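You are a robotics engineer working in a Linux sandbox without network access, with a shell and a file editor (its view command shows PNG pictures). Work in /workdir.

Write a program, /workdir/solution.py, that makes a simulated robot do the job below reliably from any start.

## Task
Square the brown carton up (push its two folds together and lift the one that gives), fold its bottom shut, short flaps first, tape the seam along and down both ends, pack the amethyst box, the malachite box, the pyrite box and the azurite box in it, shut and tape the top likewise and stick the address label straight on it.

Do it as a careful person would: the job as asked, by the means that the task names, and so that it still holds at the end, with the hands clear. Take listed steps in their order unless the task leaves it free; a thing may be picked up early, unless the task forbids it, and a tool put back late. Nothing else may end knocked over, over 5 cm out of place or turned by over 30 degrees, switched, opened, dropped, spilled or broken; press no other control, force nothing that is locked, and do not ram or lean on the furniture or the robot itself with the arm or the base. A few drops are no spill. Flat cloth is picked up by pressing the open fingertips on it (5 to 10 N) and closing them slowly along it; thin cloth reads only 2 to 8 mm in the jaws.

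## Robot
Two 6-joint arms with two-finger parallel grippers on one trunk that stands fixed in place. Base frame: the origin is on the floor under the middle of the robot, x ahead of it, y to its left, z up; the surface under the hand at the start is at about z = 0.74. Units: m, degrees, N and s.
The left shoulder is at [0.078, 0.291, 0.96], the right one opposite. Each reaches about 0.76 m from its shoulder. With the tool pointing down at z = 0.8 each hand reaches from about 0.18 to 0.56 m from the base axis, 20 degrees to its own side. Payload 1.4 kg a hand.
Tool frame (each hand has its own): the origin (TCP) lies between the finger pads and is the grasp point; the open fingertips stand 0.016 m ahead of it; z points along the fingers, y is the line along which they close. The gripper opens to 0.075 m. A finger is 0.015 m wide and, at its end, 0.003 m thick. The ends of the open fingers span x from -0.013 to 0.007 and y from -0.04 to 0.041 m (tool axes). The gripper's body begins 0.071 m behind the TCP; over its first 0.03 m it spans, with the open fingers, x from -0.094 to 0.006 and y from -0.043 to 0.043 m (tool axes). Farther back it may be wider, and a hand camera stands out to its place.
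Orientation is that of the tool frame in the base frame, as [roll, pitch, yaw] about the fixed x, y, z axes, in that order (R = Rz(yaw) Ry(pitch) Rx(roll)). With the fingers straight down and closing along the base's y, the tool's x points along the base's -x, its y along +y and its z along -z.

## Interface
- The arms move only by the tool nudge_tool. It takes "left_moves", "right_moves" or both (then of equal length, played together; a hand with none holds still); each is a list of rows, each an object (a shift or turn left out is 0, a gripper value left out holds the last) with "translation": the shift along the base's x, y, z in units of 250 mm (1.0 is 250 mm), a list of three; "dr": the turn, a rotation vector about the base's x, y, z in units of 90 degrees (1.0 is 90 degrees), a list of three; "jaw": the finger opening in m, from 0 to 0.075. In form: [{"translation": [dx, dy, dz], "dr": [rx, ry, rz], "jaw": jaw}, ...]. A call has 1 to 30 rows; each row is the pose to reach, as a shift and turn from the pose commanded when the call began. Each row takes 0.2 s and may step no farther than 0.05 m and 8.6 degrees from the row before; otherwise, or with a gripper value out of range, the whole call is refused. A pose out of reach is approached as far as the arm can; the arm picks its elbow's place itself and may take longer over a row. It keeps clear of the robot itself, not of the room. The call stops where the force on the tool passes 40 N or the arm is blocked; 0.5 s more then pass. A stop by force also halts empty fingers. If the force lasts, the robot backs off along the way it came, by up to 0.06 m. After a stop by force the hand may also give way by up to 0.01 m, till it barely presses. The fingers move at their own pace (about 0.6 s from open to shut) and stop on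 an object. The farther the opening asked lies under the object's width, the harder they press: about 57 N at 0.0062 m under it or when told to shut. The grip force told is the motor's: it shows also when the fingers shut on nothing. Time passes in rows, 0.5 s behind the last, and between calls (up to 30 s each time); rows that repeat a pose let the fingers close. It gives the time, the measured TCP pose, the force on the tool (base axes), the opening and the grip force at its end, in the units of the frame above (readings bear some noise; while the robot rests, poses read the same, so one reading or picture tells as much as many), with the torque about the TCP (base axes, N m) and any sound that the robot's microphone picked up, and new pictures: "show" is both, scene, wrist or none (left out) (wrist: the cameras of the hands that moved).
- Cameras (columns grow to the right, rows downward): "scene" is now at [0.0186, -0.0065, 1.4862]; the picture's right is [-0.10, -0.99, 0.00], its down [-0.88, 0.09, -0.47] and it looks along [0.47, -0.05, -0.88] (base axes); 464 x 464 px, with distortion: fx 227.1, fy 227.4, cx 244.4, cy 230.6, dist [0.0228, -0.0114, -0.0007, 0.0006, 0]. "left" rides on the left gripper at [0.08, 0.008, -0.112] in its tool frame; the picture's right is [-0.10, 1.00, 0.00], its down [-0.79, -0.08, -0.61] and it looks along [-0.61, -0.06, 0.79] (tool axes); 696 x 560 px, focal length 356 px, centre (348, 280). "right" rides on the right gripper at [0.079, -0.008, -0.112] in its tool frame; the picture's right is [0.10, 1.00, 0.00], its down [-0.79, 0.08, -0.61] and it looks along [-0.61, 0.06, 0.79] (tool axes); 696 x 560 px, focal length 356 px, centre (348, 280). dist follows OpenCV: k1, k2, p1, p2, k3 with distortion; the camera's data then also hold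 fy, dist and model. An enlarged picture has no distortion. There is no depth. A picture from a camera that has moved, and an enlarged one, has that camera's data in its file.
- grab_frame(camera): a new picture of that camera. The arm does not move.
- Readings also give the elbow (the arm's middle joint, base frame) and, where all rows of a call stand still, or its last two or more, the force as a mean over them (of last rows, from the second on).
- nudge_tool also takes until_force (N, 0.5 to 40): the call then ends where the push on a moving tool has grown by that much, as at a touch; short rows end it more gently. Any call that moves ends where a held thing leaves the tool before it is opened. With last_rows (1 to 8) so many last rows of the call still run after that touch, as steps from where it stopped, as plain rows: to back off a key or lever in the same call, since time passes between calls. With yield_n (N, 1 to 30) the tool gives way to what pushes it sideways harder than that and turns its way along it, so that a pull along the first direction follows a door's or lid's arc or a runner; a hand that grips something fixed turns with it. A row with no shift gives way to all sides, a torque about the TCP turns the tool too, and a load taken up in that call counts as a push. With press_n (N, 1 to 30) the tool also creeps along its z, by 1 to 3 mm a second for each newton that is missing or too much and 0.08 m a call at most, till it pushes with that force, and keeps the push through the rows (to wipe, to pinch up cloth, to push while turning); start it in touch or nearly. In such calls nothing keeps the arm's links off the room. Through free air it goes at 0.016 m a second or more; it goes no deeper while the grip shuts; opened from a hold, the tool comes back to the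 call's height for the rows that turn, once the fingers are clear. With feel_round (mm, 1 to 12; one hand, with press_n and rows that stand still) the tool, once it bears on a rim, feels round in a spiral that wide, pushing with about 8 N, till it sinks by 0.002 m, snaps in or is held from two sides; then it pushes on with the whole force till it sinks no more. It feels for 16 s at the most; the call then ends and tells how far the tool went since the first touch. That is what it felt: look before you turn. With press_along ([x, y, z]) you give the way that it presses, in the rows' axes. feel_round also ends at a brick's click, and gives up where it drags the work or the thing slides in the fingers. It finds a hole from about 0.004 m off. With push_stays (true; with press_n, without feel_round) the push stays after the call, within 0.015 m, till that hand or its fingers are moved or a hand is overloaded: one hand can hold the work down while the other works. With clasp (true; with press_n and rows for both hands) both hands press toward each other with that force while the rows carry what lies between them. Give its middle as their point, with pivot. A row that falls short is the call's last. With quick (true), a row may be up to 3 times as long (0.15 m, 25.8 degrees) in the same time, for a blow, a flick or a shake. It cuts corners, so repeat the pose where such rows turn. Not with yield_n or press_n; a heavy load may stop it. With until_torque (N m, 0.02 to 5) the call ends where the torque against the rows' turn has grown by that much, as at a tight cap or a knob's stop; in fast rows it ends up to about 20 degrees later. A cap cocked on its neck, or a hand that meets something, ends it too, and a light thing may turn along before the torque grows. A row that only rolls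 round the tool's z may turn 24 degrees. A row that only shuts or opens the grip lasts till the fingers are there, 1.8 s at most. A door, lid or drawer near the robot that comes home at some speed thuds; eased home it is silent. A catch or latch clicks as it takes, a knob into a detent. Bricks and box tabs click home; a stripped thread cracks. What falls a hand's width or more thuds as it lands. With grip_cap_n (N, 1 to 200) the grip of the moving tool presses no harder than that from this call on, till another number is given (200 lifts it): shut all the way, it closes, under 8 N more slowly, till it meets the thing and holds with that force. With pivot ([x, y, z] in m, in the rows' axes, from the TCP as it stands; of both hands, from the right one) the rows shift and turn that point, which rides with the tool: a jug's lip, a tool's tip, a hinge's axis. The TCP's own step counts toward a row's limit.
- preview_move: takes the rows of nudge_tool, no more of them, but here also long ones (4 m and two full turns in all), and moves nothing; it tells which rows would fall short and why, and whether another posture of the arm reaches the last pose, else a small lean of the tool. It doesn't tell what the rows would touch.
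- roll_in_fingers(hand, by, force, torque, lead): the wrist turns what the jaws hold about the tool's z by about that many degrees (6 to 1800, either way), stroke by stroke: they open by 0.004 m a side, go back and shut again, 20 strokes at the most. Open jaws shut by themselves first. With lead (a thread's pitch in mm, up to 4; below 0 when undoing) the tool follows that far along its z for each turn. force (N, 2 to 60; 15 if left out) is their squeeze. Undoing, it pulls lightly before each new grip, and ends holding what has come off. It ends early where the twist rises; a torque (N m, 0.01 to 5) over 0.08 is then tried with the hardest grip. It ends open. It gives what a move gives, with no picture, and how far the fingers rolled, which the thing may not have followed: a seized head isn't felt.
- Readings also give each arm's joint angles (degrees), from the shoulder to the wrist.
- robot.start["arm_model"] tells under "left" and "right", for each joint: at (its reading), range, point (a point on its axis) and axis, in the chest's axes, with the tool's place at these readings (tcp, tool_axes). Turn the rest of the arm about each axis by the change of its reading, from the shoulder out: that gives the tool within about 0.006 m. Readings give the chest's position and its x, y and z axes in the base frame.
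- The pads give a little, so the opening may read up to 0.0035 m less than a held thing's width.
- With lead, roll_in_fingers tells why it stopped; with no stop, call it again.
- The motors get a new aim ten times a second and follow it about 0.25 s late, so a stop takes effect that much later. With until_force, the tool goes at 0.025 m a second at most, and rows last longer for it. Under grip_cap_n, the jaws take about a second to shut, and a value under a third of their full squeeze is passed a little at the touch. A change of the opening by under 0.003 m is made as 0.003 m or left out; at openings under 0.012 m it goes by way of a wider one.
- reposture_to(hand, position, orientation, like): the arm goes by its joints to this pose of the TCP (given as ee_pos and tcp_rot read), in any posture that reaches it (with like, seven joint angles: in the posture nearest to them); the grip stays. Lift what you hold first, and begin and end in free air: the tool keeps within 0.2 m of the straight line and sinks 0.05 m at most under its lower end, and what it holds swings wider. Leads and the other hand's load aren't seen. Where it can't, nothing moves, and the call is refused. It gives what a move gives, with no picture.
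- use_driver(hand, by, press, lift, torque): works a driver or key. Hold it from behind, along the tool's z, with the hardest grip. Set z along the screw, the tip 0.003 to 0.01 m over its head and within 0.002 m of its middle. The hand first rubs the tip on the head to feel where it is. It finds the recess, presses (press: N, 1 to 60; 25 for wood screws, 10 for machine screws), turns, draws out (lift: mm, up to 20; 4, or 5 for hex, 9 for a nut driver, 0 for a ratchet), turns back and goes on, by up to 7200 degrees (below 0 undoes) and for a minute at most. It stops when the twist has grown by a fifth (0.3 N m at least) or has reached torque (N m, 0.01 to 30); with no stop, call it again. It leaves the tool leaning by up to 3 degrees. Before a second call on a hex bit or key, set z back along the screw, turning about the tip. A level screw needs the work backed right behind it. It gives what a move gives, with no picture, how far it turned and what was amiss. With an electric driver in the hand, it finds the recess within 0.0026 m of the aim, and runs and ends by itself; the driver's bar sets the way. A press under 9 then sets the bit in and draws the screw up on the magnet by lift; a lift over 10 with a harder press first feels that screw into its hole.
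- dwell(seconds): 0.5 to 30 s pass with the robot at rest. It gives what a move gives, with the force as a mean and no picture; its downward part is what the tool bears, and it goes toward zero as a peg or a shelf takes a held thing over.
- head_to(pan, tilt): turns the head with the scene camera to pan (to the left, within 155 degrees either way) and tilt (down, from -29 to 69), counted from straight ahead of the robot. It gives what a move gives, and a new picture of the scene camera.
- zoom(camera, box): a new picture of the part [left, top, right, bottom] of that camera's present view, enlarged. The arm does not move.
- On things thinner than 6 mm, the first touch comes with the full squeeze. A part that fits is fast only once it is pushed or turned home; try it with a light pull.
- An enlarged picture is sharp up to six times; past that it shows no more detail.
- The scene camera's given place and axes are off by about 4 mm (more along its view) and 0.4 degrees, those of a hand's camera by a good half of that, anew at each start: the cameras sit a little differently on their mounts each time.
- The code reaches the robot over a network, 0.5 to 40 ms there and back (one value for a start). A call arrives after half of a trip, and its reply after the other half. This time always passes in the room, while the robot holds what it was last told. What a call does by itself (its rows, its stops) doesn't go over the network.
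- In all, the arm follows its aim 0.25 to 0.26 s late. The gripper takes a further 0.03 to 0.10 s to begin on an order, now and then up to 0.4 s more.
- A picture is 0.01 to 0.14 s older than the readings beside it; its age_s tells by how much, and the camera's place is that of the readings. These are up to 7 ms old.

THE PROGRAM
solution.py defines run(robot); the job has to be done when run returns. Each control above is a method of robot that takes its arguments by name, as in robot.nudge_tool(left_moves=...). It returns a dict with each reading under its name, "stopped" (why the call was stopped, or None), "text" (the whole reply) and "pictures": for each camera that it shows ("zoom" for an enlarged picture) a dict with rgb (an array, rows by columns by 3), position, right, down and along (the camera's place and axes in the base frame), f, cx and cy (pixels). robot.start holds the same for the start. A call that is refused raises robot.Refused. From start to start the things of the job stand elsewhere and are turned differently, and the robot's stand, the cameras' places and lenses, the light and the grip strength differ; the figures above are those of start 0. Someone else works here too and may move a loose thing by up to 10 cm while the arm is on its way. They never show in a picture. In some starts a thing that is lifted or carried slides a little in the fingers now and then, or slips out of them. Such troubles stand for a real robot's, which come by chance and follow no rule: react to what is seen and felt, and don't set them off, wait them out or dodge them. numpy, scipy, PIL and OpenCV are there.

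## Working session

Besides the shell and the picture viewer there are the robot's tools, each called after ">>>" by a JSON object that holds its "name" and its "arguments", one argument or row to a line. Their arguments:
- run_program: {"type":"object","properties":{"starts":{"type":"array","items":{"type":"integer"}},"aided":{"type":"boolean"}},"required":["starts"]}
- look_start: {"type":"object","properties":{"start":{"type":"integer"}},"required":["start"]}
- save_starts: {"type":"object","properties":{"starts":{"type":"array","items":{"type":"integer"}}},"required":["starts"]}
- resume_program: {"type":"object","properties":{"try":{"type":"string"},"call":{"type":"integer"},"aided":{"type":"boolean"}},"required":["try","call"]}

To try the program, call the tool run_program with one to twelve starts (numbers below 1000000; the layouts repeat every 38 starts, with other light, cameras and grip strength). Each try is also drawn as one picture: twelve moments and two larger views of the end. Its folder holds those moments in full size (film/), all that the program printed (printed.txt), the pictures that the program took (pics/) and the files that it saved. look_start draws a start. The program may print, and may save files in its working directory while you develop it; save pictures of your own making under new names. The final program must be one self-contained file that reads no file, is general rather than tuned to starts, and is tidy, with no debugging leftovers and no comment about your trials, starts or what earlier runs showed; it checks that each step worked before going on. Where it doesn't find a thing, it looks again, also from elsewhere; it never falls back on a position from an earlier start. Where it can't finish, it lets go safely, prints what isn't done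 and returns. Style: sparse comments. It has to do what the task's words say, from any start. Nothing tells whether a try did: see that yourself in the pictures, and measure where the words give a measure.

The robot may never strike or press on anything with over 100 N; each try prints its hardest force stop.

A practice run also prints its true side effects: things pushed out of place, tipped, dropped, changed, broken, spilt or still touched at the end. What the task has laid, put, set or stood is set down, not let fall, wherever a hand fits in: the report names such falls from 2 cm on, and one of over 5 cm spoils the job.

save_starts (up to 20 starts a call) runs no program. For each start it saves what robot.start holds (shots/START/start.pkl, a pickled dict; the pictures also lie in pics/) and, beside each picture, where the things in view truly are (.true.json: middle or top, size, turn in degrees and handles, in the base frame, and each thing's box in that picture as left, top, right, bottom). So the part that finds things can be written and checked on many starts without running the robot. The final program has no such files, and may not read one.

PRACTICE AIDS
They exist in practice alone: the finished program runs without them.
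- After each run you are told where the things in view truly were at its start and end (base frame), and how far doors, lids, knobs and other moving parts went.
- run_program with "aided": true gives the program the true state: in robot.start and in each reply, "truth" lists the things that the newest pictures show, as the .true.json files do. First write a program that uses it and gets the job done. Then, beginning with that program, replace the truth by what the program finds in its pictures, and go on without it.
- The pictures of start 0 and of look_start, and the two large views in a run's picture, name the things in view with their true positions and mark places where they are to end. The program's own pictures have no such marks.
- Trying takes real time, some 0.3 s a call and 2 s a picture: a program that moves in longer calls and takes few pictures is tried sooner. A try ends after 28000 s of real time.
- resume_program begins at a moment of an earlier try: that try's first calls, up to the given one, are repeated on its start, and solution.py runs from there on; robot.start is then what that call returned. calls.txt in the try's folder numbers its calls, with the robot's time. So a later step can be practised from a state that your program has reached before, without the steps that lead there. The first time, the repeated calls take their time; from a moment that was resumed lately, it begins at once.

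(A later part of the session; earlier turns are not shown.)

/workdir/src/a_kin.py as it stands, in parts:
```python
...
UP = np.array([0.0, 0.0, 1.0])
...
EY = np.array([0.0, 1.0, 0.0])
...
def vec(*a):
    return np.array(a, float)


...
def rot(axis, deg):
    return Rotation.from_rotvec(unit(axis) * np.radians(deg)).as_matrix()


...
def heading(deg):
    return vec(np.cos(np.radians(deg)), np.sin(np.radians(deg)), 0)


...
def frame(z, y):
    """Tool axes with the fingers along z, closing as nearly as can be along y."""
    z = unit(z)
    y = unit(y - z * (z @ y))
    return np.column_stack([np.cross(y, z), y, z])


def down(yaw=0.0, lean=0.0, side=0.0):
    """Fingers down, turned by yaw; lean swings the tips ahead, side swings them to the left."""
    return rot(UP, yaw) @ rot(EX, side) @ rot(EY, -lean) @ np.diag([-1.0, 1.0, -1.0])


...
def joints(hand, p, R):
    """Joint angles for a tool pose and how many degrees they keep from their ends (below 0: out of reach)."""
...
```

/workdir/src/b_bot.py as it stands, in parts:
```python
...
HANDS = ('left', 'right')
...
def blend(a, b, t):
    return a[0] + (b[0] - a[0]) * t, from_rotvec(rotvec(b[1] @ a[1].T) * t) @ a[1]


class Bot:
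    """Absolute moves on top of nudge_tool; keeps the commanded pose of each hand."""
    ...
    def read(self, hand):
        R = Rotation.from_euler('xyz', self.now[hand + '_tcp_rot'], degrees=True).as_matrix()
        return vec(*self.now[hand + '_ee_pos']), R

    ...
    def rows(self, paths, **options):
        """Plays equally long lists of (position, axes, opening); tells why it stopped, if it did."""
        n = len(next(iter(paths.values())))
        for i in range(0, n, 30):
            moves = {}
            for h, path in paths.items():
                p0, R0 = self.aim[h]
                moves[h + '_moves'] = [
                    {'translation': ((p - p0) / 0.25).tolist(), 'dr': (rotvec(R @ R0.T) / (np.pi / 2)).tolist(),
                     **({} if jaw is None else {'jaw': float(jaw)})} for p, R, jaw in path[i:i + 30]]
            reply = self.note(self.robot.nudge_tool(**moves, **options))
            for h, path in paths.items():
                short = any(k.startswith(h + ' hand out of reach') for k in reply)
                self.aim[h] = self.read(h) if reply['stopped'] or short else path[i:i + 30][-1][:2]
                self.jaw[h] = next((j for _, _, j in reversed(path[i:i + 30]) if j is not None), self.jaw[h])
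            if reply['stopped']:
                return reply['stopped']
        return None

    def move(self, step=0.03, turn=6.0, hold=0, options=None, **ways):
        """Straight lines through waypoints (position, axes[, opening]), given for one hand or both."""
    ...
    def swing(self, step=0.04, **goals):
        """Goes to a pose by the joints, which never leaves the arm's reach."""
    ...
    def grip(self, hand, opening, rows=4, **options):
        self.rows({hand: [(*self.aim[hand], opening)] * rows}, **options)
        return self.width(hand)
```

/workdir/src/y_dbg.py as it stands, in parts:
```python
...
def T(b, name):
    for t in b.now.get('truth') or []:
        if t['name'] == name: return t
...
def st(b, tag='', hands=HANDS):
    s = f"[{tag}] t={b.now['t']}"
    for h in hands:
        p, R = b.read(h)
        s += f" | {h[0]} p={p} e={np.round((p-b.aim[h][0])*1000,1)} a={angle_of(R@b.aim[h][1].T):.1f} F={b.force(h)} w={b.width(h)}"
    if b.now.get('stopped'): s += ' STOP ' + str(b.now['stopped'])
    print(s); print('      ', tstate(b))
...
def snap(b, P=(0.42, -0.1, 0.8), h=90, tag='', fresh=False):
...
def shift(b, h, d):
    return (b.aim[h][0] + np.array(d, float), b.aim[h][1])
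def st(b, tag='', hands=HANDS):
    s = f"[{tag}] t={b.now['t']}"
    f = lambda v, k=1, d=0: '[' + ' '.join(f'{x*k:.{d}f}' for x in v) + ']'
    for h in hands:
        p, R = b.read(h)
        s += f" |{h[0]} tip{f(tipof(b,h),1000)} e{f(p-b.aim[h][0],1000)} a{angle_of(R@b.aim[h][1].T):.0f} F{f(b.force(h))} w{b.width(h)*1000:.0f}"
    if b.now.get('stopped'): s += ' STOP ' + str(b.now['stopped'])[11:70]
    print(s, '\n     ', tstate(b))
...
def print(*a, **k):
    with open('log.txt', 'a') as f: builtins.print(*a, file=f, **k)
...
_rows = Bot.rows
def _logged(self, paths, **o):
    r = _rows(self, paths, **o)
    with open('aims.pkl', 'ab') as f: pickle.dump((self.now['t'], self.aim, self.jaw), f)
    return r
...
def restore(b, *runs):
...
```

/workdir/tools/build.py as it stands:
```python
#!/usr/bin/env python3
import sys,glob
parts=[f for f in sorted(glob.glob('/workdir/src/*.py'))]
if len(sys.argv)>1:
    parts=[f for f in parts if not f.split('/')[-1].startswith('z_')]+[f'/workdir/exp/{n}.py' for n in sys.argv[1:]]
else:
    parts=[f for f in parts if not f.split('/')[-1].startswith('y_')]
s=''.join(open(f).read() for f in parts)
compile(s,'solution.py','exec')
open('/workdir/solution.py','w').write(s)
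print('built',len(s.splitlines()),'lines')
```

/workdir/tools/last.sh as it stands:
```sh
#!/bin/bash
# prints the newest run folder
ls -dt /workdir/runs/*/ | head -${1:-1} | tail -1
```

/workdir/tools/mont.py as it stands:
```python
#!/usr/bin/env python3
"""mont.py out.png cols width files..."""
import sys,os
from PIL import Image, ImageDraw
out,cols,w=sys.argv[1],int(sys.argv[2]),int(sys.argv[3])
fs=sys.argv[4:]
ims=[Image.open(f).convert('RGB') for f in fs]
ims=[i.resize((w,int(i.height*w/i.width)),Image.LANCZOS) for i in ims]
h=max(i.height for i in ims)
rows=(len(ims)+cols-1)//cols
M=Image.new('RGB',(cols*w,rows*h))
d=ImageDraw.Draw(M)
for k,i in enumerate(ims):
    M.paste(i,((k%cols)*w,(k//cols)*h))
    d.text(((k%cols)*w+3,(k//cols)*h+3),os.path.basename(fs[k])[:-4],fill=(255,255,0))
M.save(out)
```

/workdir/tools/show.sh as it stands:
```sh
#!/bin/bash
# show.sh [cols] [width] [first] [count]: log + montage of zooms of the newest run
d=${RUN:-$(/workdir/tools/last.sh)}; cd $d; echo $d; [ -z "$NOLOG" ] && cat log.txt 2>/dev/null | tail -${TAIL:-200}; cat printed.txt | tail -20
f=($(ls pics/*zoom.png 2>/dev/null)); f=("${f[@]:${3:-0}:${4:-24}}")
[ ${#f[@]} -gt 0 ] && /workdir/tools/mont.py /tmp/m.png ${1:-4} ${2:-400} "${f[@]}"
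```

View /tmp/m.png

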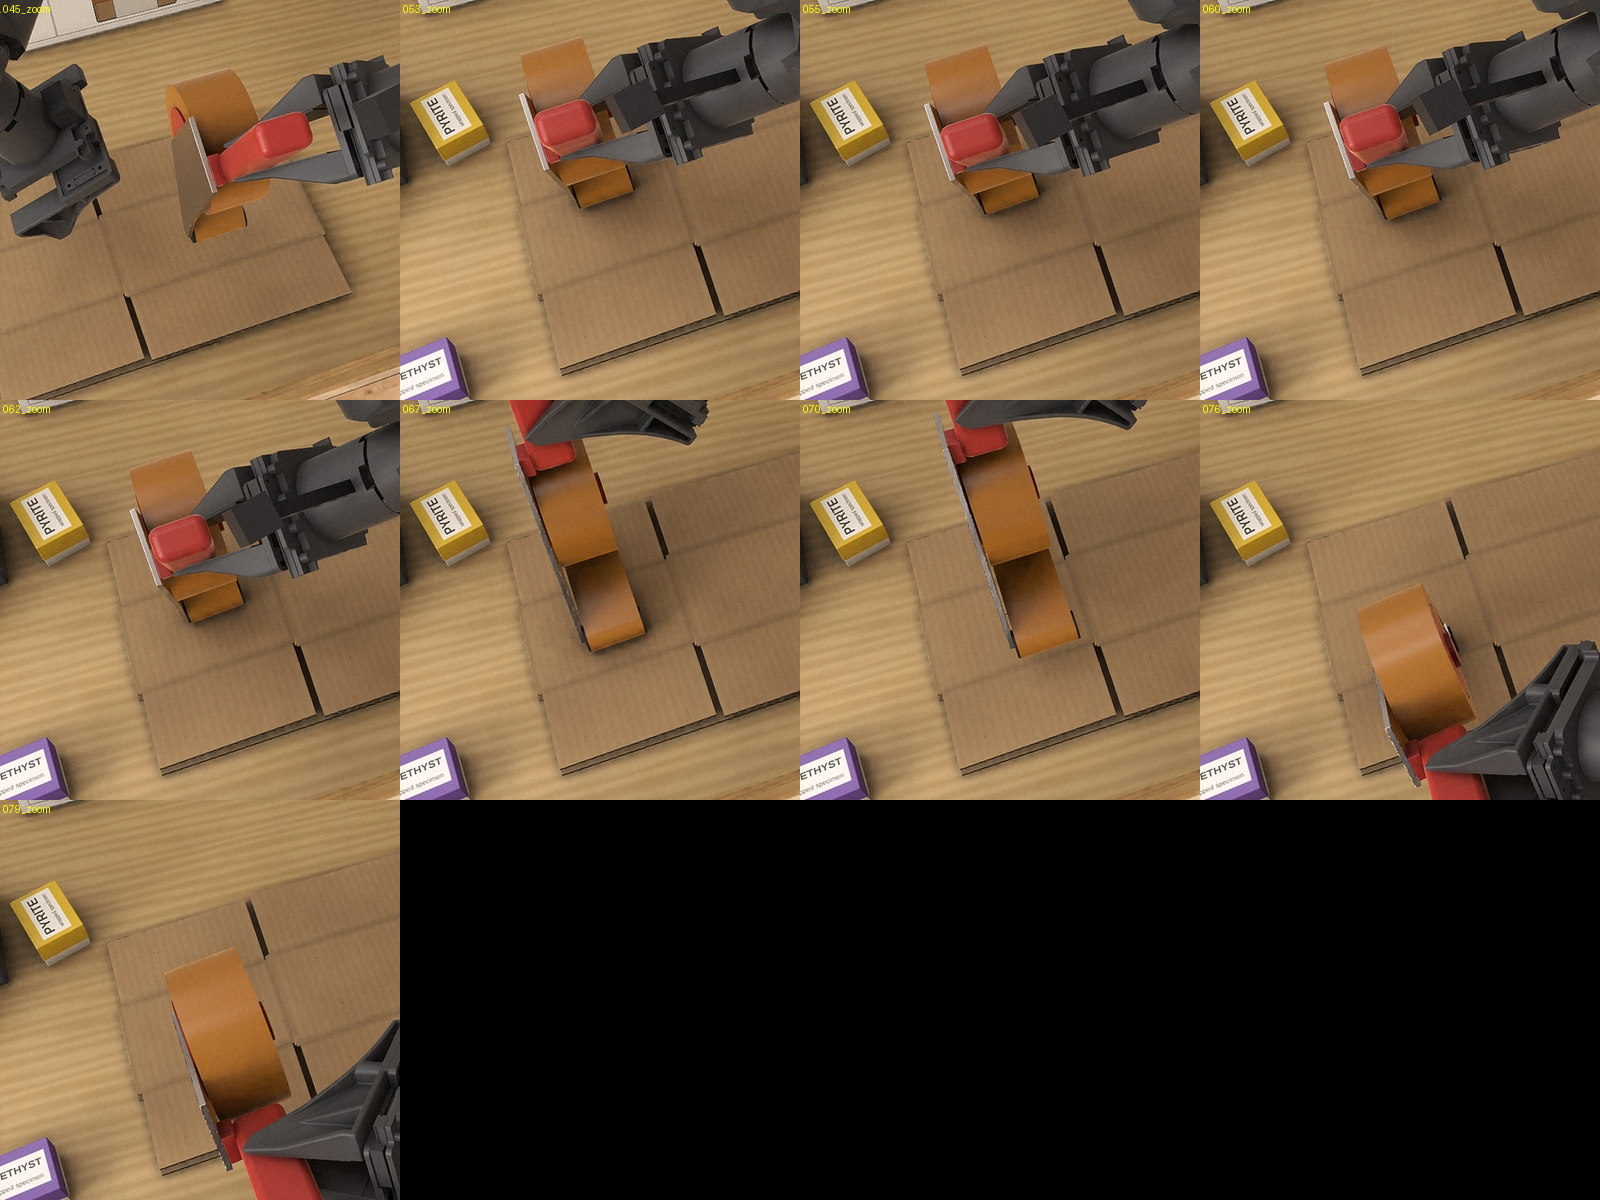

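```bash
cd /workdir && cat > exp/st0.py <<'EOF'

def TF(b,n): return T(b,'brown carton '+n)
def info(b,tag,hands=HANDS): st(b,tag,hands)
def reach(tag,**k):
    for h,p in k.items():
        q,r=joints(h,p[0],p[1]); print('   reach',tag,h,np.round(q),round(r))
EOF
cat > exp/st1.py <<'EOF'

def run(robot):
    b=Bot(robot); restore(b,'016_start4')
    C=(0.43,-0.08,0.84)
    b.move(left=[shift(b,'left',(0,0.03,0.02)),shift(b,'left',(-0.02,0.05,0.15))],right=[shift(b,'right',(0,-0.05,0.1))])
    snap(b,C,90,'open')
    f=TF(b,'back bottom flap'); print(f)
    z=heading(-35); R=frame(z,UP)
    P=vec(*f['centre'])+vec(-0.012,0,0)
    reach('pinch',left=(P,R)); reach('pre',left=(P-z*0.07,R))
    b.swing(left=(P-z*0.07+UP*0.08,R,0.045),right=(vec(0.3,-0.42,1.0),down(0),0))
    b.move(left=[(P-z*0.07,R),(P,R)],step=0.015); snap(b,C,90,'at')
    b.grip('left',0,6,grip_cap_n=30); snap(b,C,90,'pinched')
    b.move(left=[(P+UP*0.2,R)]); snap(b,C,90,'lifted')
    M=rot(UP,90)@rot(EY,90)
    Q=vec(0.44,-0.03,0.74+0.236-0.023)
    reach('stand',left=(Q,M@R))
    b.swing(left=(Q+UP*0.04,M@R)); snap(b,C,90,'hang')
    b.move(left=[(Q,M@R)],step=0.01); snap(b,C,90,'stand')
    for t in b.now['truth']:
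        if 'carton' in t['name']: print(t)
EOF
python tools/build.py st0 st1
```

```text
built 389 lines
```

>>> {"name": "resume_program", "arguments": {
  "try": "016_start4",
  "call": 17,
  "aided": true
}}

```text
start 4: the program ran to its end; ended at 45 s after 14 calls; force stops 0; side effects: none; picture: runs/022_start4/film.png
truly, at the start (base frame, m): brown carton middle [0.43, -0.035, 0.742], turned -90.0 degrees; amethyst box middle [0.335, 0.172, 0.757], turned -85.0 degrees; brown carton inside top [0.387, -0.035, 0.813], turned -90.0 degrees; malachite box middle [0.328, 0.37, 0.757], turned -53.0 degrees; pyrite box middle [0.577, 0.111, 0.757], turned 16.0 degrees; azurite box middle [0.462, 0.319, 0.757], turned -9.0 degrees; address label middle [0.56, 0.22, 0.815], turned -90.0 degrees; brown carton left bottom flap middle [0.35, 0.0, 0.748], turned to 0.0 degrees (shut 90.0, open 0.0); brown carton front bottom flap middle [0.346, -0.035, 0.742], turned to 0.0 degrees (shut 90.0, open 0.0); brown carton left wall middle [0.429, 0.0, 0.748], turned to 2.0 degrees (shut 90.0, open 0.0); brown carton back bottom flap middle [0.346, -0.175, 0.751], turned to 0.0 degrees (shut 90.0, open 0.0); brown carton back wall middle [0.43, -0.175, 0.751], turned to 178.0 degrees (shut 90.0, open 0.0); brown carton left top flap middle [0.509, 0.0, 0.748], turned to 0.0 degrees (shut 90.0, open 0.0); brown carton front top flap middle [0.513, -0.035, 0.742], turned to 0.0 degrees (shut 90.0, open 0.0); label feeder middle [0.586, 0.22, 0.777], turned -90.0 degrees; brown carton back top flap middle [0.513, -0.175, 0.751], turned to 0.0 degrees (shut 90.0, open 0.0)
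truly, at the end (base frame, m): brown carton middle [0.429, -0.034, 0.742], turned -89.0 degrees; amethyst box middle [0.332, 0.173, 0.757], turned -85.0 degrees; brown carton inside top [0.387, -0.035, 0.813], turned -89.0 degrees; malachite box middle [0.328, 0.37, 0.757], turned -53.0 degrees; pyrite box middle [0.577, 0.111, 0.757], turned 16.0 degrees; azurite box middle [0.462, 0.319, 0.757], turned -9.0 degrees; address label middle [0.56, 0.22, 0.815], turned -90.0 degrees; brown carton back wall middle [0.431, -0.151, 0.823], turned to 146.7 degrees (shut 90.0, open 0.0); brown carton left wall middle [0.428, 0.014, 0.784], turned to 33.3 degrees (shut 90.0, open 0.0); brown carton left top flap middle [0.508, 0.015, 0.784], turned to 0.0 degrees (shut 90.0, open 0.0); brown carton back top flap middle [0.515, -0.149, 0.823], turned to 0.0 degrees (shut 90.0, open 0.0); brown carton left bottom flap middle [0.348, 0.012, 0.784], turned to 0.0 degrees (shut 90.0, open 0.0); brown carton back bottom flap middle [0.348, -0.153, 0.823], turned to 0.0 degrees (shut 90.0, open 0.0); brown carton front top flap middle [0.513, -0.032, 0.742], turned to 0.2 degrees (shut 90.0, open 0.0); brown carton front bottom flap middle [0.345, -0.036, 0.742], turned to 0.0 degrees (shut 90.0, open 0.0); brown carton right wall middle [0.432, -0.199, 0.781], turned to 33.3 degrees (shut 90.0, open 0.0)
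truly, parts that move: brown carton left bottom flap turns from 90 (shut) to 0 (open) degrees: 0 at the start, 0 to 0 on the way, 0 at the end; brown carton front bottom flap turns from 90 (shut) to 0 (open) degrees: 0 at the start, 0 to 0 on the way, 0 at the end; brown carton left wall turns from 90 (shut) to 0 (open) degrees: 2 at the start, 2 to 92.4 on the way, 33.3 at the end; brown carton back bottom flap turns from 90 (shut) to 0 (open) degrees: 0 at the start, 0 to 0 on the way, 0 at the end; brown carton back wall turns from 90 (shut) to 0 (open) degrees: 178 at the start, 87.6 to 178 on the way, 146.7 at the end; brown carton left top flap turns from 90 (shut) to 0 (open) degrees: 0 at the start, 0 to 0 on the way, 0 at the end; brown carton front top flap turns from 90 (shut) to 0 (open) degrees: 0 at the start, 0 to 0.2 on the way, 0.2 at the end; brown carton back top flap turns from 90 (shut) to 0 (open) degrees: 0 at the start, 0 to 0 on the way, 0 at the end
```

```bash
cd /workdir && tools/show.sh 4 400 | cut -c1-230
```

```text
/workdir/runs/022_start4/
[open] t=27.4 |l tip[395 123 878] e[-15 -7 -12] a3 F[2 -0 -1] w0 |r tip[427 -330 982] e[-3 7 -8] a1 F[-2 -0 -1] w50 
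      C[0.429, -0.033, 0.742] y-89 t0 W 36/?/144 B(l/r/f/b) 0/?/0/0 T(l/r/f/b) 0/?/0/?
{'name': 'brown carton back bottom flap', 'centre': [0.347, -0.148, 0.828], 'handles': [[0.321, -0.182, 0.828]], 'moves': 'turns', 'axis': [0.02, -1.0, 0.0], 'pivot': [0.383, -0.147, 0.828], 'now': 0.0, 'shut_open': [90.0, 0.0]}
   reach pinch left [ 74.  65. 112. -87. 129. -90.] 1
   reach pre left [ 81.  63. 125. -98. 136. -90.] -10
[at] t=34.1 |l tip[305 -119 893] e[0 0 0] a0 F[-0 0 0] w45 |r tip[305 -408 976] e[2 12 -8] a4 F[1 -0 -0] w0 
      C[0.429, -0.034, 0.742] y-89 t0 W 33/?/147 B(l/r/f/b) 0/-0/0/0 T(l/r/f/b) 0/?/0/0
[pinched] t=37.0 |l tip[305 -119 893] e[0 0 0] a0 F[0 -1 0] w0 |r tip[305 -408 976] e[2 12 -8] a4 F[1 1 0] w0 
      C[0.429, -0.034, 0.742] y-89 t0 W 33/?/147 B(l/r/f/b) 0/-0/0/0 T(l/r/f/b) 0/?/0/0
[lifted] t=38.7 |l tip[345 -160 1024] e[-1 -1 -4] a0 F[-0 -0 -1] w0 |r tip[305 -408 976] e[2 12 -8] a4 F[2 -0 1] w0 
      C[0.429, -0.034, 0.742] y-89 t0 W 33/?/147 B(l/r/f/b) 0/-0/0/0 T(l/r/f/b) 0/?/?/0
   reach stand left [ 46.  36.  66.  52. 114.  40.] 36
[hang] t=43.1 |l tip[451 -31 984] e[-0 -1 2] a0 F[3 -4 2] w0 |r tip[305 -408 975] e[2 12 -8] a4 F[2 -1 1] w0 
      C[0.429, -0.034, 0.742] y-89 t0 W 33/?/147 B(l/r/f/b) 0/-0/0/0 T(l/r/f/b) 0/?/0/0
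[stand] t=44.5 |l tip[451 -31 938] e[-1 -2 -4] a1 F[1 -0 -0] w0 |r tip[305 -408 975] e[2 12 -8] a4 F[1 -0 -0] w0 
      C[0.429, -0.034, 0.742] y-89 t0 W 33/?/147 B(l/r/f/b) 0/-0/0/0 T(l/r/f/b) 0/?/0/0
{'name': 'brown carton', 'centre': [0.429, -0.034, 0.742], 'size': [0.21, 0.096, 0.004], 'yaw': -89.0, 'tilt': 0, 'foot_top_z': [0.74, 0.743]}
{'name': 'brown carton inside', 'top': [0.387, -0.035, 0.813], 'size': [0.198, 0.128], 'yaw': -89.0}
{'name': 'brown carton back wall', 'centre': [0.431, -0.151, 0.823], 'moves': 'turns', 'axis': [-1.0, -0.02, 0.0], 'pivot': [0.434, -0.256, 0.821], 'now': 146.7, 'shut_open': [90.0, 0.0]}
{'name': 'brown carton left wall', 'centre': [0.428, 0.014, 0.784], 'moves': 'turns', 'axis': [-1.0, -0.02, 0.0], 'pivot': [0.429, -0.046, 0.821], 'now': 33.3, 'shut_open': [90.0, 0.0]}
{'name': 'brown carton left top flap', 'centre': [0.508, 0.015, 0.784], 'handles': [[0.535, 0.016, 0.784]], 'moves': 'turns', 'axis': [-0.02, 0.84, -0.55], 'pivot': [0.472, 0.015, 0.784], 'now': 0.0, 'shut_open': [90.0, 0.0]}
{'name': 'brown carton back top flap', 'centre': [0.515, -0.149, 0.823], 'handles': [[0.542, -0.148, 0.823]], 'moves': 'turns', 'axis': [-0.02, 1.0, 0.0], 'pivot': [0.48, -0.15, 0.823], 'now': 0.0, 'shut_open': [90.0, 0.0]}
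{'name': 'brown carton left bottom flap', 'centre': [0.348, 0.012, 0.784], 'handles': [[0.321, -0.007, 0.796]], 'moves': 'turns', 'axis': [0.02, -0.84, 0.55], 'pivot': [0.384, 0.013, 0.784], 'now': 0.0, 'shut_open': [90.0, 0.0]}
{'name': 'brown carton back bottom flap', 'centre': [0.348, -0.153, 0.823], 'handles': [[0.321, -0.187, 0.823]], 'moves': 'turns', 'axis': [0.02, -1.0, 0.0], 'pivot': [0.383, -0.152, 0.823], 'now': 0.0, 'shut_open': [90.0, 0.0]}
{'name': 'brown carton front top flap', 'centre': [0.513, -0.032, 0.742], 'handles': [[0.54, -0.031, 0.742]], 'moves': 'turns', 'axis': [0.02, -1.0, 0.0], 'pivot': [0.477, -0.033, 0.742], 'now': 0.2, 'shut_open': [90.0, 0.0]}
{'name': 'brown carton front bottom flap', 'centre': [0.345, -0.036, 0.742], 'handles': [[0.317, -0.002, 0.742]], 'moves': 'turns', 'axis': [-0.02, 1.0, 0.0], 'pivot': [0.381, -0.035, 0.742], 'now': 0.0, 'shut_open': [90.0, 0.0]}
{'name': 'brown carton right bottom flap', 'centre': [0.353, -0.2, 0.781], 'handles': [[0.325, -0.182, 0.768]], 'moves': 'turns', 'axis': [-0.02, 0.84, -0.55], 'pivot': [0.388, -0.199, 0.781], 'now': -0.0, 'shut_open': [90.0, 0.0]
```

View /tmp/m.png

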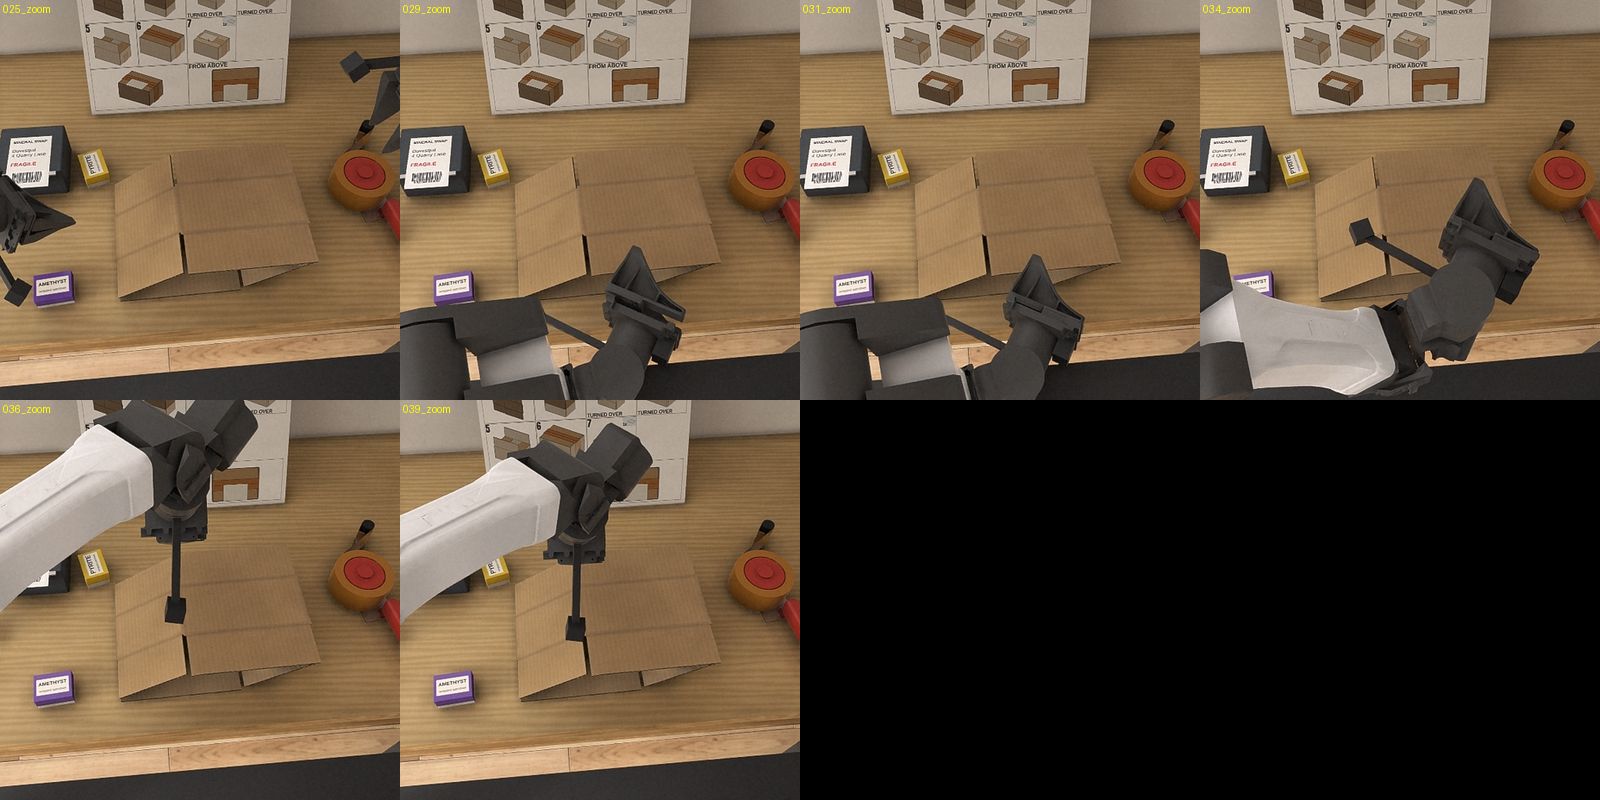

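```bash
cd /workdir && cat > tools/kin.py <<'EOF'
import glob
exec(open('/workdir/src/a_kin.py').read()); exec(open('/workdir/src/a_shape.py').read())
np.set_printoptions(precision=3,suppress=True,linewidth=200)
EOF
python - <<'EOF'
exec(open('/workdir/tools/kin.py').read())
for P in (vec(0.30,-0.12,0.824),vec(0.335,-0.12,0.824),vec(0.25,-0.12,0.824),vec(0.40,-0.12,0.824)):
  for hand in ('left','right'):
    print(P,hand)
    for pitch in (15,30,45):
        row=[]
        for yaw in (-60,-40,-20,0,20,40,60):
            # flap tilted about y by pitch, tool turned in the flap plane
            M=rot(EY,pitch)
            row.append('/'.join(str(round(joints(hand,P,M@frame(heading(yaw),s*UP))[1])) for s in (1,-1)))
        print('  ',pitch,row)
EOF
```

```text
[ 0.3   -0.12   0.824] left
   15 ['-5/-8', '12/-1', '32/6', '16/-23', '-38/-29', '-119/-50', '-168/-103']
   30 ['11/4', '34/1', '42/-10', '30/-35', '-22/-51', '-106/-39', '-163/-99']
   45 ['26/-7', '49/-10', '55/-19', '45/-37', '-23/-61', '-101/-42', '-159/-98']
[ 0.3   -0.12   0.824] right
   15 ['-11/-24', '-9/7', '-56/12', '-24/19', '-62/-26', '-56/-61', '-35/-67']
   30 ['-16/-14', '-37/22', '-46/26', '-7/22', '-18/5', '-25/-21', '-12/-40']
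   45 ['-35/-8', '-57/26', '-37/40', '-10/29', '1/12', '3/1', '13/-1']
[ 0.335 -0.12   0.824] left
   15 ['-1/-3', '13/2', '36/9', '18/-12', '-32/-42', '-127/-48', '-179/-112']
   30 ['14/6', '35/3', '46/-6', '32/-27', '-23/-59', '-114/-36', '-174/-108']
   45 ['29/-5', '53/-7', '58/-15', '46/-31', '-28/-55', '-110/-46', '-171/-108']
[ 0.335 -0.12   0.824] right
   15 ['-12/-27', '-19/14', '-25/13', '-23/13', '-45/-23', '-39/-47', '-23/-49']
   30 ['-19/-16', '-47/24', '-30/27', '1/25', '-4/9', '-9/-9', '-1/-20']
   45 ['-39/-10', '-58/29', '-27/40', '-3/32', '8/16', '11/7', '21/7']
[ 0.25  -0.12   0.824] left
   15 ['-8/-14', '12/-4', '26/0', '13/-45', '-44/-15', '-111/-52', '-154/-95']
   30 ['8/-3', '35/-3', '37/-17', '28/-48', '-23/-40', '-99/-42', '-149/-89']
   45 ['22/-9', '46/-14', '51/-26', '44/-47', '-18/-54', '-92/-37', '-146/-88']
[ 0.25  -0.12   0.824] right
   15 ['-9/-20', '1/2', '-23/15', '-22/15', '-83/-20', '-84/-76', '-58/-164']
   30 ['-11/-11', '-24/16', '-51/27', '-28/23', '-51/2', '-63/-45', '-36/-83']
   45 ['-30/-6', '-45/22', '-55/40', '-25/27', '-8/7', '-10/-7', '-7/-33']
[ 0.4   -0.12   0.824] left
   15 ['6/8', '17/10', '36/12', '24/0', '-21/-52', '-144/-63', '-205/-133']
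   30 ['21/8', '38/6', '52/0', '35/-16', '-30/-49', '-131/-51', '-199/-129']
   45 ['36/-2', '58/-3', '63/-9', '44/-22', '-44/-44', '-130/-54', '-197/-131']
[ 0.4   -0.12   0.824] right
   15 ['-16/-42', '-52/10', '1/19', '-12/11', '-21/-12', '-16/-25', '-5/-24']
   30 ['-26/-24', '-55/21', '-11/30', '9/32', '13/19', '11/8', '16/3']
   45 ['-47/-18', '-43/32', '-13/41', '5/41', '15/27', '21/21', '25/22']
```

```bash
cd /workdir && python - <<'EOF'
s=open('src/y_dbg.py').read()
s=s.replace("""    r = _rows(self, paths, **o)
""","""    for h, path in paths.items():
        room = min(joints(h, p[0], p[1])[1] for p in path)
        if room < 3: print('   !! reach', h, round(room), np.round(joints(h, *min(path, key=lambda p: joints(h, p[0], p[1])[1])[:2])[0]))
    for k in [k for k in self.now if 'reach' in k or k == 'sound']: del self.now[k]
    r = _rows(self, paths, **o)
    for k in self.now:
        if 'reach' in k or k == 'sound': print('   !!', k, str(self.now[k])[:120])
""")
open('src/y_dbg.py','w').write(s)
EOF
cat > exp/st1.py <<'EOF'

def run(robot):
    b=Bot(robot); restore(b,'016_start4')
    C=(0.43,-0.08,0.84)
    b.move(left=[shift(b,'left',(0,0.02,0.03)),shift(b,'left',(-0.02,0.05,0.17))],right=[shift(b,'right',(0,-0.05,0.1))])
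    st(b,'off')
    f=TF(b,'back bottom flap')
    R0=frame(heading(-20),UP); R=rot(EY,25)@R0; z=R[:,2]
    H=vec(*f['pivot']); P=H+rot(EY,25)@vec(-0.045,0,0)
    b.swing(left=(P-z*0.06+UP*0.06,R,0.075),right=(vec(0.3,-0.42,1.0),down(0),0))
    b.move(left=[(P-z*0.06-UP*0.025,R),(P-UP*0.012,R)],step=0.015); snap(b,C,90,'at')
    b.move(left=[(P,R,0.04)]); b.grip('left',0,6,grip_cap_n=30); snap(b,C,90,'pinched')
    b.move(left=[(P+UP*0.16,R)]); snap(b,C,90,'lifted')
    M=rot(UP,90)@rot(EY,90)
    Q=vec(0.44,-0.03,0.74+0.236-0.025)
    b.swing(left=(Q+UP*0.04,M@R0)); snap(b,C,90,'hang')
    b.move(left=[(Q,M@R0)],step=0.01); snap(b,C,90,'stand')
    for t in b.now['truth']:
        if 'bottom' in t['name']: print(t['name'],t['pivot'],t['axis'],t['centre'])
EOF
python tools/build.py st0 st1
```

```text
built 393 lines
```

>>> {"name": "resume_program", "arguments": {
  "try": "016_start4",
  "call": 17,
  "aided": true
}}

```text
start 4: the program ran to its end; ended at 45 s after 14 calls; force stops 0; side effects: swap carton back bottom is still touched; picture: runs/023_start4/film.png
truly, at the start (base frame, m): brown carton middle [0.43, -0.035, 0.742], turned -90.0 degrees; amethyst box middle [0.335, 0.172, 0.757], turned -85.0 degrees; brown carton inside top [0.387, -0.035, 0.813], turned -90.0 degrees; malachite box middle [0.328, 0.37, 0.757], turned -53.0 degrees; pyrite box middle [0.577, 0.111, 0.757], turned 16.0 degrees; azurite box middle [0.462, 0.319, 0.757], turned -9.0 degrees; address label middle [0.56, 0.22, 0.815], turned -90.0 degrees; brown carton left bottom flap middle [0.35, 0.0, 0.748], turned to 0.0 degrees (shut 90.0, open 0.0); brown carton front bottom flap middle [0.346, -0.035, 0.742], turned to 0.0 degrees (shut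 90.0, open 0.0); brown carton left wall middle [0.429, 0.0, 0.748], turned to 2.0 degrees (shut 90.0, open 0.0); brown carton back bottom flap middle [0.346, -0.175, 0.751], turned to 0.0 degrees (shut 90.0, open 0.0); brown carton back wall middle [0.43, -0.175, 0.751], turned to 178.0 degrees (shut 90.0, open 0.0); brown carton left top flap middle [0.509, 0.0, 0.748], turned to 0.0 degrees (shut 90.0, open 0.0); brown carton front top flap middle [0.513, -0.035, 0.742], turned to 0.0 degrees (shut 90.0, open 0.0); label feeder middle [0.586, 0.22, 0.777], turned -90.0 degrees; brown carton back top flap middle [0.513, -0.175, 0.751], turned to 0.0 degrees (shut 90.0, open 0.0)
truly, at the end (base frame, m): brown carton middle [0.312, -0.049, 0.861], turned -1.0 degrees; amethyst box middle [0.332, 0.173, 0.757], turned -87.0 degrees; brown carton inside top [0.314, 0.019, 0.909], turned -1.0 degrees; pyrite box middle [0.577, 0.116, 0.757], turned 10.0 degrees; address label middle [0.56, 0.22, 0.815], turned -90.0 degrees; brown carton back bottom flap middle [0.451, -0.025, 0.944], turned to -3.0 degrees (shut 90.0, open 0.0); brown carton right bottom flap middle [0.487, -0.044, 0.938], turned to -0.0 degrees (shut 90.0, open 0.0); brown carton back wall middle [0.449, -0.019, 0.86], turned to 168.5 degrees (shut 90.0, open 0.0); brown carton right wall middle [0.486, -0.037, 0.858], turned to 11.5 degrees (shut 90.0, open 0.0); brown carton front bottom flap middle [0.313, -0.056, 0.944], turned to 0.0 degrees (shut 90.0, open 0.0); brown carton left bottom flap middle [0.277, -0.038, 0.942], turned to 0.0 degrees (shut 90.0, open 0.0); brown carton left wall middle [0.275, -0.031, 0.863], turned to 11.5 degrees (shut 90.0, open 0.0); brown carton back top flap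 middle [0.448, -0.01, 0.777], turned to -3.5 degrees (shut 90.0, open 0.0); brown carton right top flap middle [0.484, -0.03, 0.778], turned to 0.4 degrees (shut 90.0, open 0.0); brown carton front top flap middle [0.31, -0.04, 0.777], turned to 2.2 degrees (shut 90.0, open 0.0); brown carton left top flap middle [0.273, -0.023, 0.783], turned to -1.4 degrees (shut 90.0, open 0.0)
truly, parts that move: brown carton left bottom flap turns from 90 (shut) to 0 (open) degrees: 0 at the start, 0 to 0 on the way, 0 at the end; brown carton front bottom flap turns from 90 (shut) to 0 (open) degrees: 0 at the start, 0 to 0 on the way, 0 at the end; brown carton left wall turns from 90 (shut) to 0 (open) degrees: 2 at the start, 2 to 47.6 on the way, 11.5 at the end; brown carton back bottom flap turns from 90 (shut) to 0 (open) degrees: 0 at the start, -10 to 0 on the way, -3 at the end; brown carton back wall turns from 90 (shut) to 0 (open) degrees: 178 at the start, 132.4 to 178 on the way, 168.5 at the end; brown carton left top flap turns from 90 (shut) to 0 (open) degrees: 0 at the start, -1.4 to 0 on the way, -1.4 at the end; brown carton front top flap turns from 90 (shut) to 0 (open) degrees: 0 at the start, 0 to 2.4 on the way, 2.2 at the end; brown carton back top flap turns from 90 (shut) to 0 (open) degrees: 0 at the start, -3.5 to 0 on the way, -3.5 at the end
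```

```bash
cd /workdir && tools/show.sh 5 340 1 | cut -c1-230
```

```text
/workdir/runs/023_start4/
   !! reach right 1 [-12.  25.  68.  87.  90.  78.]
[off] t=27.4 |l tip[395 124 898] e[-15 -6 -12] a3 F[1 -0 -1] w0 |r tip[427 -330 982] e[-3 7 -8] a1 F[-2 -0 -1] w50 
      C[0.429, -0.033, 0.742] y-89 t0 W 36/?/144 B(l/r/f/b) 0/-0/0/0 T(l/r/f/b) 0/?/?/0
   !! reach right 1 [-13.  24.  70.  87.  90.  73.]
   !! left hand out of reach, approached as far as the arm can row 5 (row 5: the arm would meet the robot's body; short by 0.004 m and 0.0 degrees)
[at] t=33.5 |l tip[289 -142 852] e[0 0 0] a0 F[2 1 1] w75 |r tip[302 -413 975] e[-1 7 -9] a2 F[1 0 0] w0 
      C[0.429, -0.033, 0.742] y-89 t0 W 36/?/144 B(l/r/f/b) 0/-0/0/0 T(l/r/f/b) 0/?/0/0
[pinched] t=37.7 |l tip[356 -158 843] e[1 -2 2] a1 F[0 0 0] w3 |r tip[302 -413 975] e[-1 7 -9] a2 F[1 0 0] w0 
      C[0.439, -0.022, 0.765] y-86 t11 W 20/?/160 B(l/r/f/b) 0/-0/0/-10 T(l/r/f/b) -1/?/2/0
[lifted] t=39.5 |l tip[356 -154 987] e[1 1 -14] a2 F[1 0 -3] w3 |r tip[301 -413 975] e[-1 7 -9] a2 F[2 -0 2] w0 
      C[0.403, -0.052, 0.85] y-86 t24 W 48/48/132 B(l/r/f/b) 0/-0/0/-0 T(l/r/f/b) ?/?/1/0
   !! reach left -4 [ 42.  59.  14.  92. 103.  40.]
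[hang] t=43.3 |l tip[447 -19 971] e[7 4 1] a2 F[0 0 2] w3 |r tip[301 -413 975] e[-1 7 -9] a2 F[0 1 0] w0 
      C[0.313, -0.051, 0.861] y-1 t84 W 15/15/165 B(l/r/f/b) 0/-0/0/-3 T(l/r/f/b) ?/0/?/0
   !! reach left -2 [ 42.  55.  24.  86. 103.  40.]
[stand] t=44.7 |l tip[449 -23 969] e[0 7 31] a3 F[-2 1 10] w3 |r tip[301 -413 975] e[-1 7 -9] a2 F[0 1 0] w0 
      C[0.312, -0.049, 0.861] y-1 t85 W 12/12/168 B(l/r/f/b) 0/-0/0/-3 T(l/r/f/b) ?/0/?/-4
brown carton back bottom flap [0.45, -0.023, 0.908] [1.0, -0.01, -0.02] [0.451, -0.025, 0.944]
brown carton right bottom flap [0.487, -0.041, 0.902] [-0.98, -0.19, 0.0] [0.487, -0.044, 0.938]
brown carton front bottom flap [0.313, -0.053, 0.908] [-1.0, 0.01, 0.02] [0.313, -0.056, 0.944]
brown carton left bottom flap [0.276, -0.035, 0.907] [0.98, 0.19, 0.0] [0.277, -0.038, 0.942]
```

View /tmp/m.png

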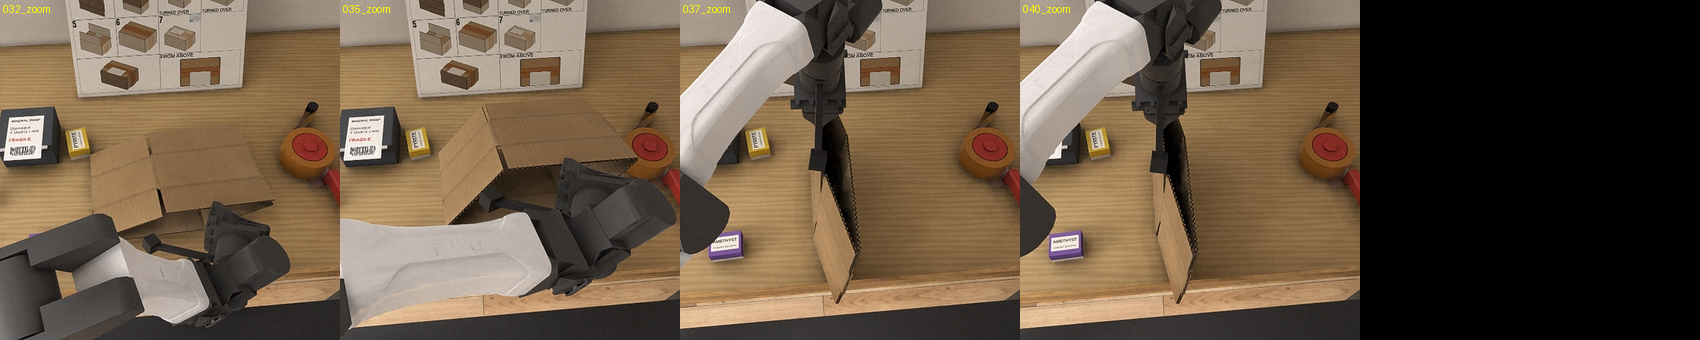

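```bash
cd /workdir && cat runs/023_start4/calls.txt | tail -16 | tr '\n' ';'; cat >> exp/st0.py <<'EOF'
def flaps(b,end='bottom'):
    for t in b.now['truth']:
        if end+' flap' in t['name']: print('     ',t['name'][13:],t['pivot'],t['axis'],t['centre'],t['now'])
EOF
cat > exp/st2.py <<'EOF'

def run(robot):
    b=Bot(robot); restore(b,'023_start4')
    C=(0.43,-0.08,0.88)
    R0=frame(heading(-20),UP); p,R=b.aim['left']
    M=rot(UP,90)@rot(EY,90)@rot(EY,-8); R1=M@R0
    Q=vec(0.42,-0.0,1.0)
    b.move(left=[(vec(0.36,-0.08,1.04),blend((p,R),(p,R1),0.5)[1])]); st(b,'half')
    b.move(left=[(Q+UP*0.01,R1)]); snap(b,C,90,'hang'); flaps(b); flaps(b,'top')
EOF
python tools/build.py st0 st2
```

```text
16 23.7 s nudge_tool;17 25.0 s nudge_tool;18 27.4 s nudge_tool;19 31.9 s nudge_tool;20 33.5 s nudge_tool;21 33.5 s grab_frame;22 33.6 s zoom;23 34.8 s nudge_tool;24 37.7 s nudge_tool;25 37.7 s zoom;26 39.5 s nudge_tool;27 39.5 s zoom;28 43.3 s nudge_tool;29 43.4 s zoom;30 44.7 s nudge_tool;31 44.8 s zoom;built 386 lines
```

>>> {"name": "resume_program", "arguments": {
  "try": "023_start4",
  "call": 26,
  "aided": true
}}

```text
start 4: the program ran to its end; ended at 43 s after 4 calls; force stops 0; side effects: swap carton back bottom is still touched; picture: runs/024_start4/film.png
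truly, at the start (base frame, m): brown carton middle [0.43, -0.035, 0.742], turned -90.0 degrees; amethyst box middle [0.335, 0.172, 0.757], turned -85.0 degrees; brown carton inside top [0.387, -0.035, 0.813], turned -90.0 degrees; malachite box middle [0.328, 0.37, 0.757], turned -53.0 degrees; pyrite box middle [0.577, 0.111, 0.757], turned 16.0 degrees; azurite box middle [0.462, 0.319, 0.757], turned -9.0 degrees; address label middle [0.56, 0.22, 0.815], turned -90.0 degrees; brown carton left bottom flap middle [0.35, 0.0, 0.748], turned to 0.0 degrees (shut 90.0, open 0.0); brown carton front bottom flap middle [0.346, -0.035, 0.742], turned to 0.0 degrees (shut 90.0, open 0.0); brown carton left wall middle [0.429, 0.0, 0.748], turned to 2.0 degrees (shut 90.0, open 0.0); brown carton back bottom flap middle [0.346, -0.175, 0.751], turned to 0.0 degrees (shut 90.0, open 0.0); brown carton back wall middle [0.43, -0.175, 0.751], turned to 178.0 degrees (shut 90.0, open 0.0); brown carton left top flap middle [0.509, 0.0, 0.748], turned to 0.0 degrees (shut 90.0, open 0.0); brown carton front top flap middle [0.513, -0.035, 0.742], turned to 0.0 degrees (shut 90.0, open 0.0); label feeder middle [0.586, 0.22, 0.777], turned -90.0 degrees; brown carton back top flap middle [0.513, -0.175, 0.751], turned to 0.0 degrees (shut 90.0, open 0.0)
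truly, at the end (base frame, m): brown carton middle [0.308, -0.063, 0.859], turned -27.0 degrees; amethyst box middle [0.332, 0.173, 0.757], turned -87.0 degrees; malachite box middle [0.328, 0.37, 0.757], turned -53.0 degrees; address label middle [0.56, 0.22, 0.815], turned -90.0 degrees; brown carton back bottom flap middle [0.406, -0.044, 0.991], turned to -0.2 degrees (shut 90.0, open 0.0); brown carton right bottom flap middle [0.44, -0.115, 0.971], turned to -0.0 degrees (shut 90.0, open 0.0); brown carton back wall middle [0.43, -0.016, 0.916], turned to 132.4 degrees (shut 90.0, open 0.0); brown carton front bottom flap middle [0.284, -0.091, 0.934], turned to 0.0 degrees (shut 90.0, open 0.0); brown carton right wall middle [0.463, -0.088, 0.9], turned to 47.6 degrees (shut 90.0, open 0.0); brown carton left bottom flap middle [0.252, -0.018, 0.947], turned to 0.0 degrees (shut 90.0, open 0.0); brown carton left wall middle [0.275, 0.009, 0.875], turned to 47.6 degrees (shut 90.0, open 0.0); brown carton back top flap middle [0.454, 0.013, 0.841], turned to 0.0 degrees (shut 90.0, open 0.0); brown carton right top flap middle [0.486, -0.06, 0.828], turned to 0.9 degrees (shut 90.0, open 0.0); brown carton front top flap middle [0.333, -0.033, 0.784], turned to 1.4 degrees (shut 90.0, open 0.0); brown carton left top flap middle [0.298, 0.037, 0.804], turned to -0.9 degrees (shut 90.0, open 0.0); red tape gun middle [0.464, -0.406, 0.769], turned 10.0 degrees
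truly, parts that move: brown carton left bottom flap turns from 90 (shut) to 0 (open) degrees: 0 at the start, 0 to 0 on the way, 0 at the end; brown carton front bottom flap turns from 90 (shut) to 0 (open) degrees: 0 at the start, 0 to 0 on the way, 0 at the end; brown carton left wall turns from 90 (shut) to 0 (open) degrees: 2 at the start, 2 to 47.6 on the way, 47.6 at the end; brown carton back bottom flap turns from 90 (shut) to 0 (open) degrees: 0 at the start, -10 to 0 on the way, -0.2 at the end; brown carton back wall turns from 90 (shut) to 0 (open) degrees: 178 at the start, 132.4 to 178 on the way, 132.4 at the end; brown carton left top flap turns from 90 (shut) to 0 (open) degrees: 0 at the start, -0.9 to 0 on the way, -0.9 at the end; brown carton front top flap turns from 90 (shut) to 0 (open) degrees: 0 at the start, 0 to 1.4 on the way, 1.4 at the end; brown carton back top flap turns from 90 (shut) to 0 (open) degrees: 0 at the start, 0 to 0 on the way, 0 at the end
```

```bash
cd /workdir && tools/show.sh 2 460 0 | cut -c1-230; tail -4 $(tools/last.sh)/calls.txt
```

```text
/workdir/runs/024_start4/
[half] t=41.8 |l tip[373 -81 1026] e[-1 1 -5] a0 F[-1 6 -4] w3 |r tip[301 -413 975] e[-1 7 -9] a2 F[2 -0 0] w0 
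      C[0.308, -0.054, 0.862] y-44 t53 W 48/?/132 B(l/r/f/b) 0/-0/0/-0 T(l/r/f/b) -1/?/?/0
   !! reach left -16 [ 43.  56.  14. 100. 109.  40.]
   !! left hand out of reach, approached as far as the arm can row 4 (row 4: joint 4 at its end (1 is at the shoulder); short by 0.005 m and 3.0 degrees)
[hang] t=43.2 |l tip[396 -46 1014] e[0 0 0] a0 F[-0 -1 0] w3 |r tip[301 -413 975] e[-1 7 -9] a2 F[1 -1 0] w0 
      C[0.308, -0.063, 0.859] y-27 t64 W 48/48/132 B(l/r/f/b) 0/-0/0/-0 T(l/r/f/b) -1/1/1/0
      back bottom flap [0.416, -0.032, 0.959] [0.89, -0.45, 0.12] [0.406, -0.044, 0.991] -0.2
      right bottom flap [0.45, -0.103, 0.939] [-0.86, -0.31, -0.4] [0.44, -0.115, 0.971] -0.0
      front bottom flap [0.294, -0.079, 0.902] [-0.89, 0.45, -0.12] [0.284, -0.091, 0.934] 0.0
      left bottom flap [0.262, -0.006, 0.915] [0.86, 0.31, 0.4] [0.252, -0.018, 0.947] 0.0
      back top flap [0.444, 0.001, 0.873] [-0.89, 0.45, -0.12] [0.454, 0.013, 0.841] 0.0
      right top flap [0.476, -0.073, 0.86] [0.86, 0.31, 0.4] [0.486, -0.06, 0.828] 0.9
      front top flap [0.322, -0.046, 0.816] [0.89, -0.45, 0.12] [0.333, -0.033, 0.784] 1.4
      left top flap [0.288, 0.024, 0.836] [-0.86, -0.31, -0.4] [0.298, 0.037, 0.804] -0.9
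27 41.8 s nudge_tool
28 43.2 s nudge_tool
29 43.2 s grab_frame
30 43.3 s zoom
```

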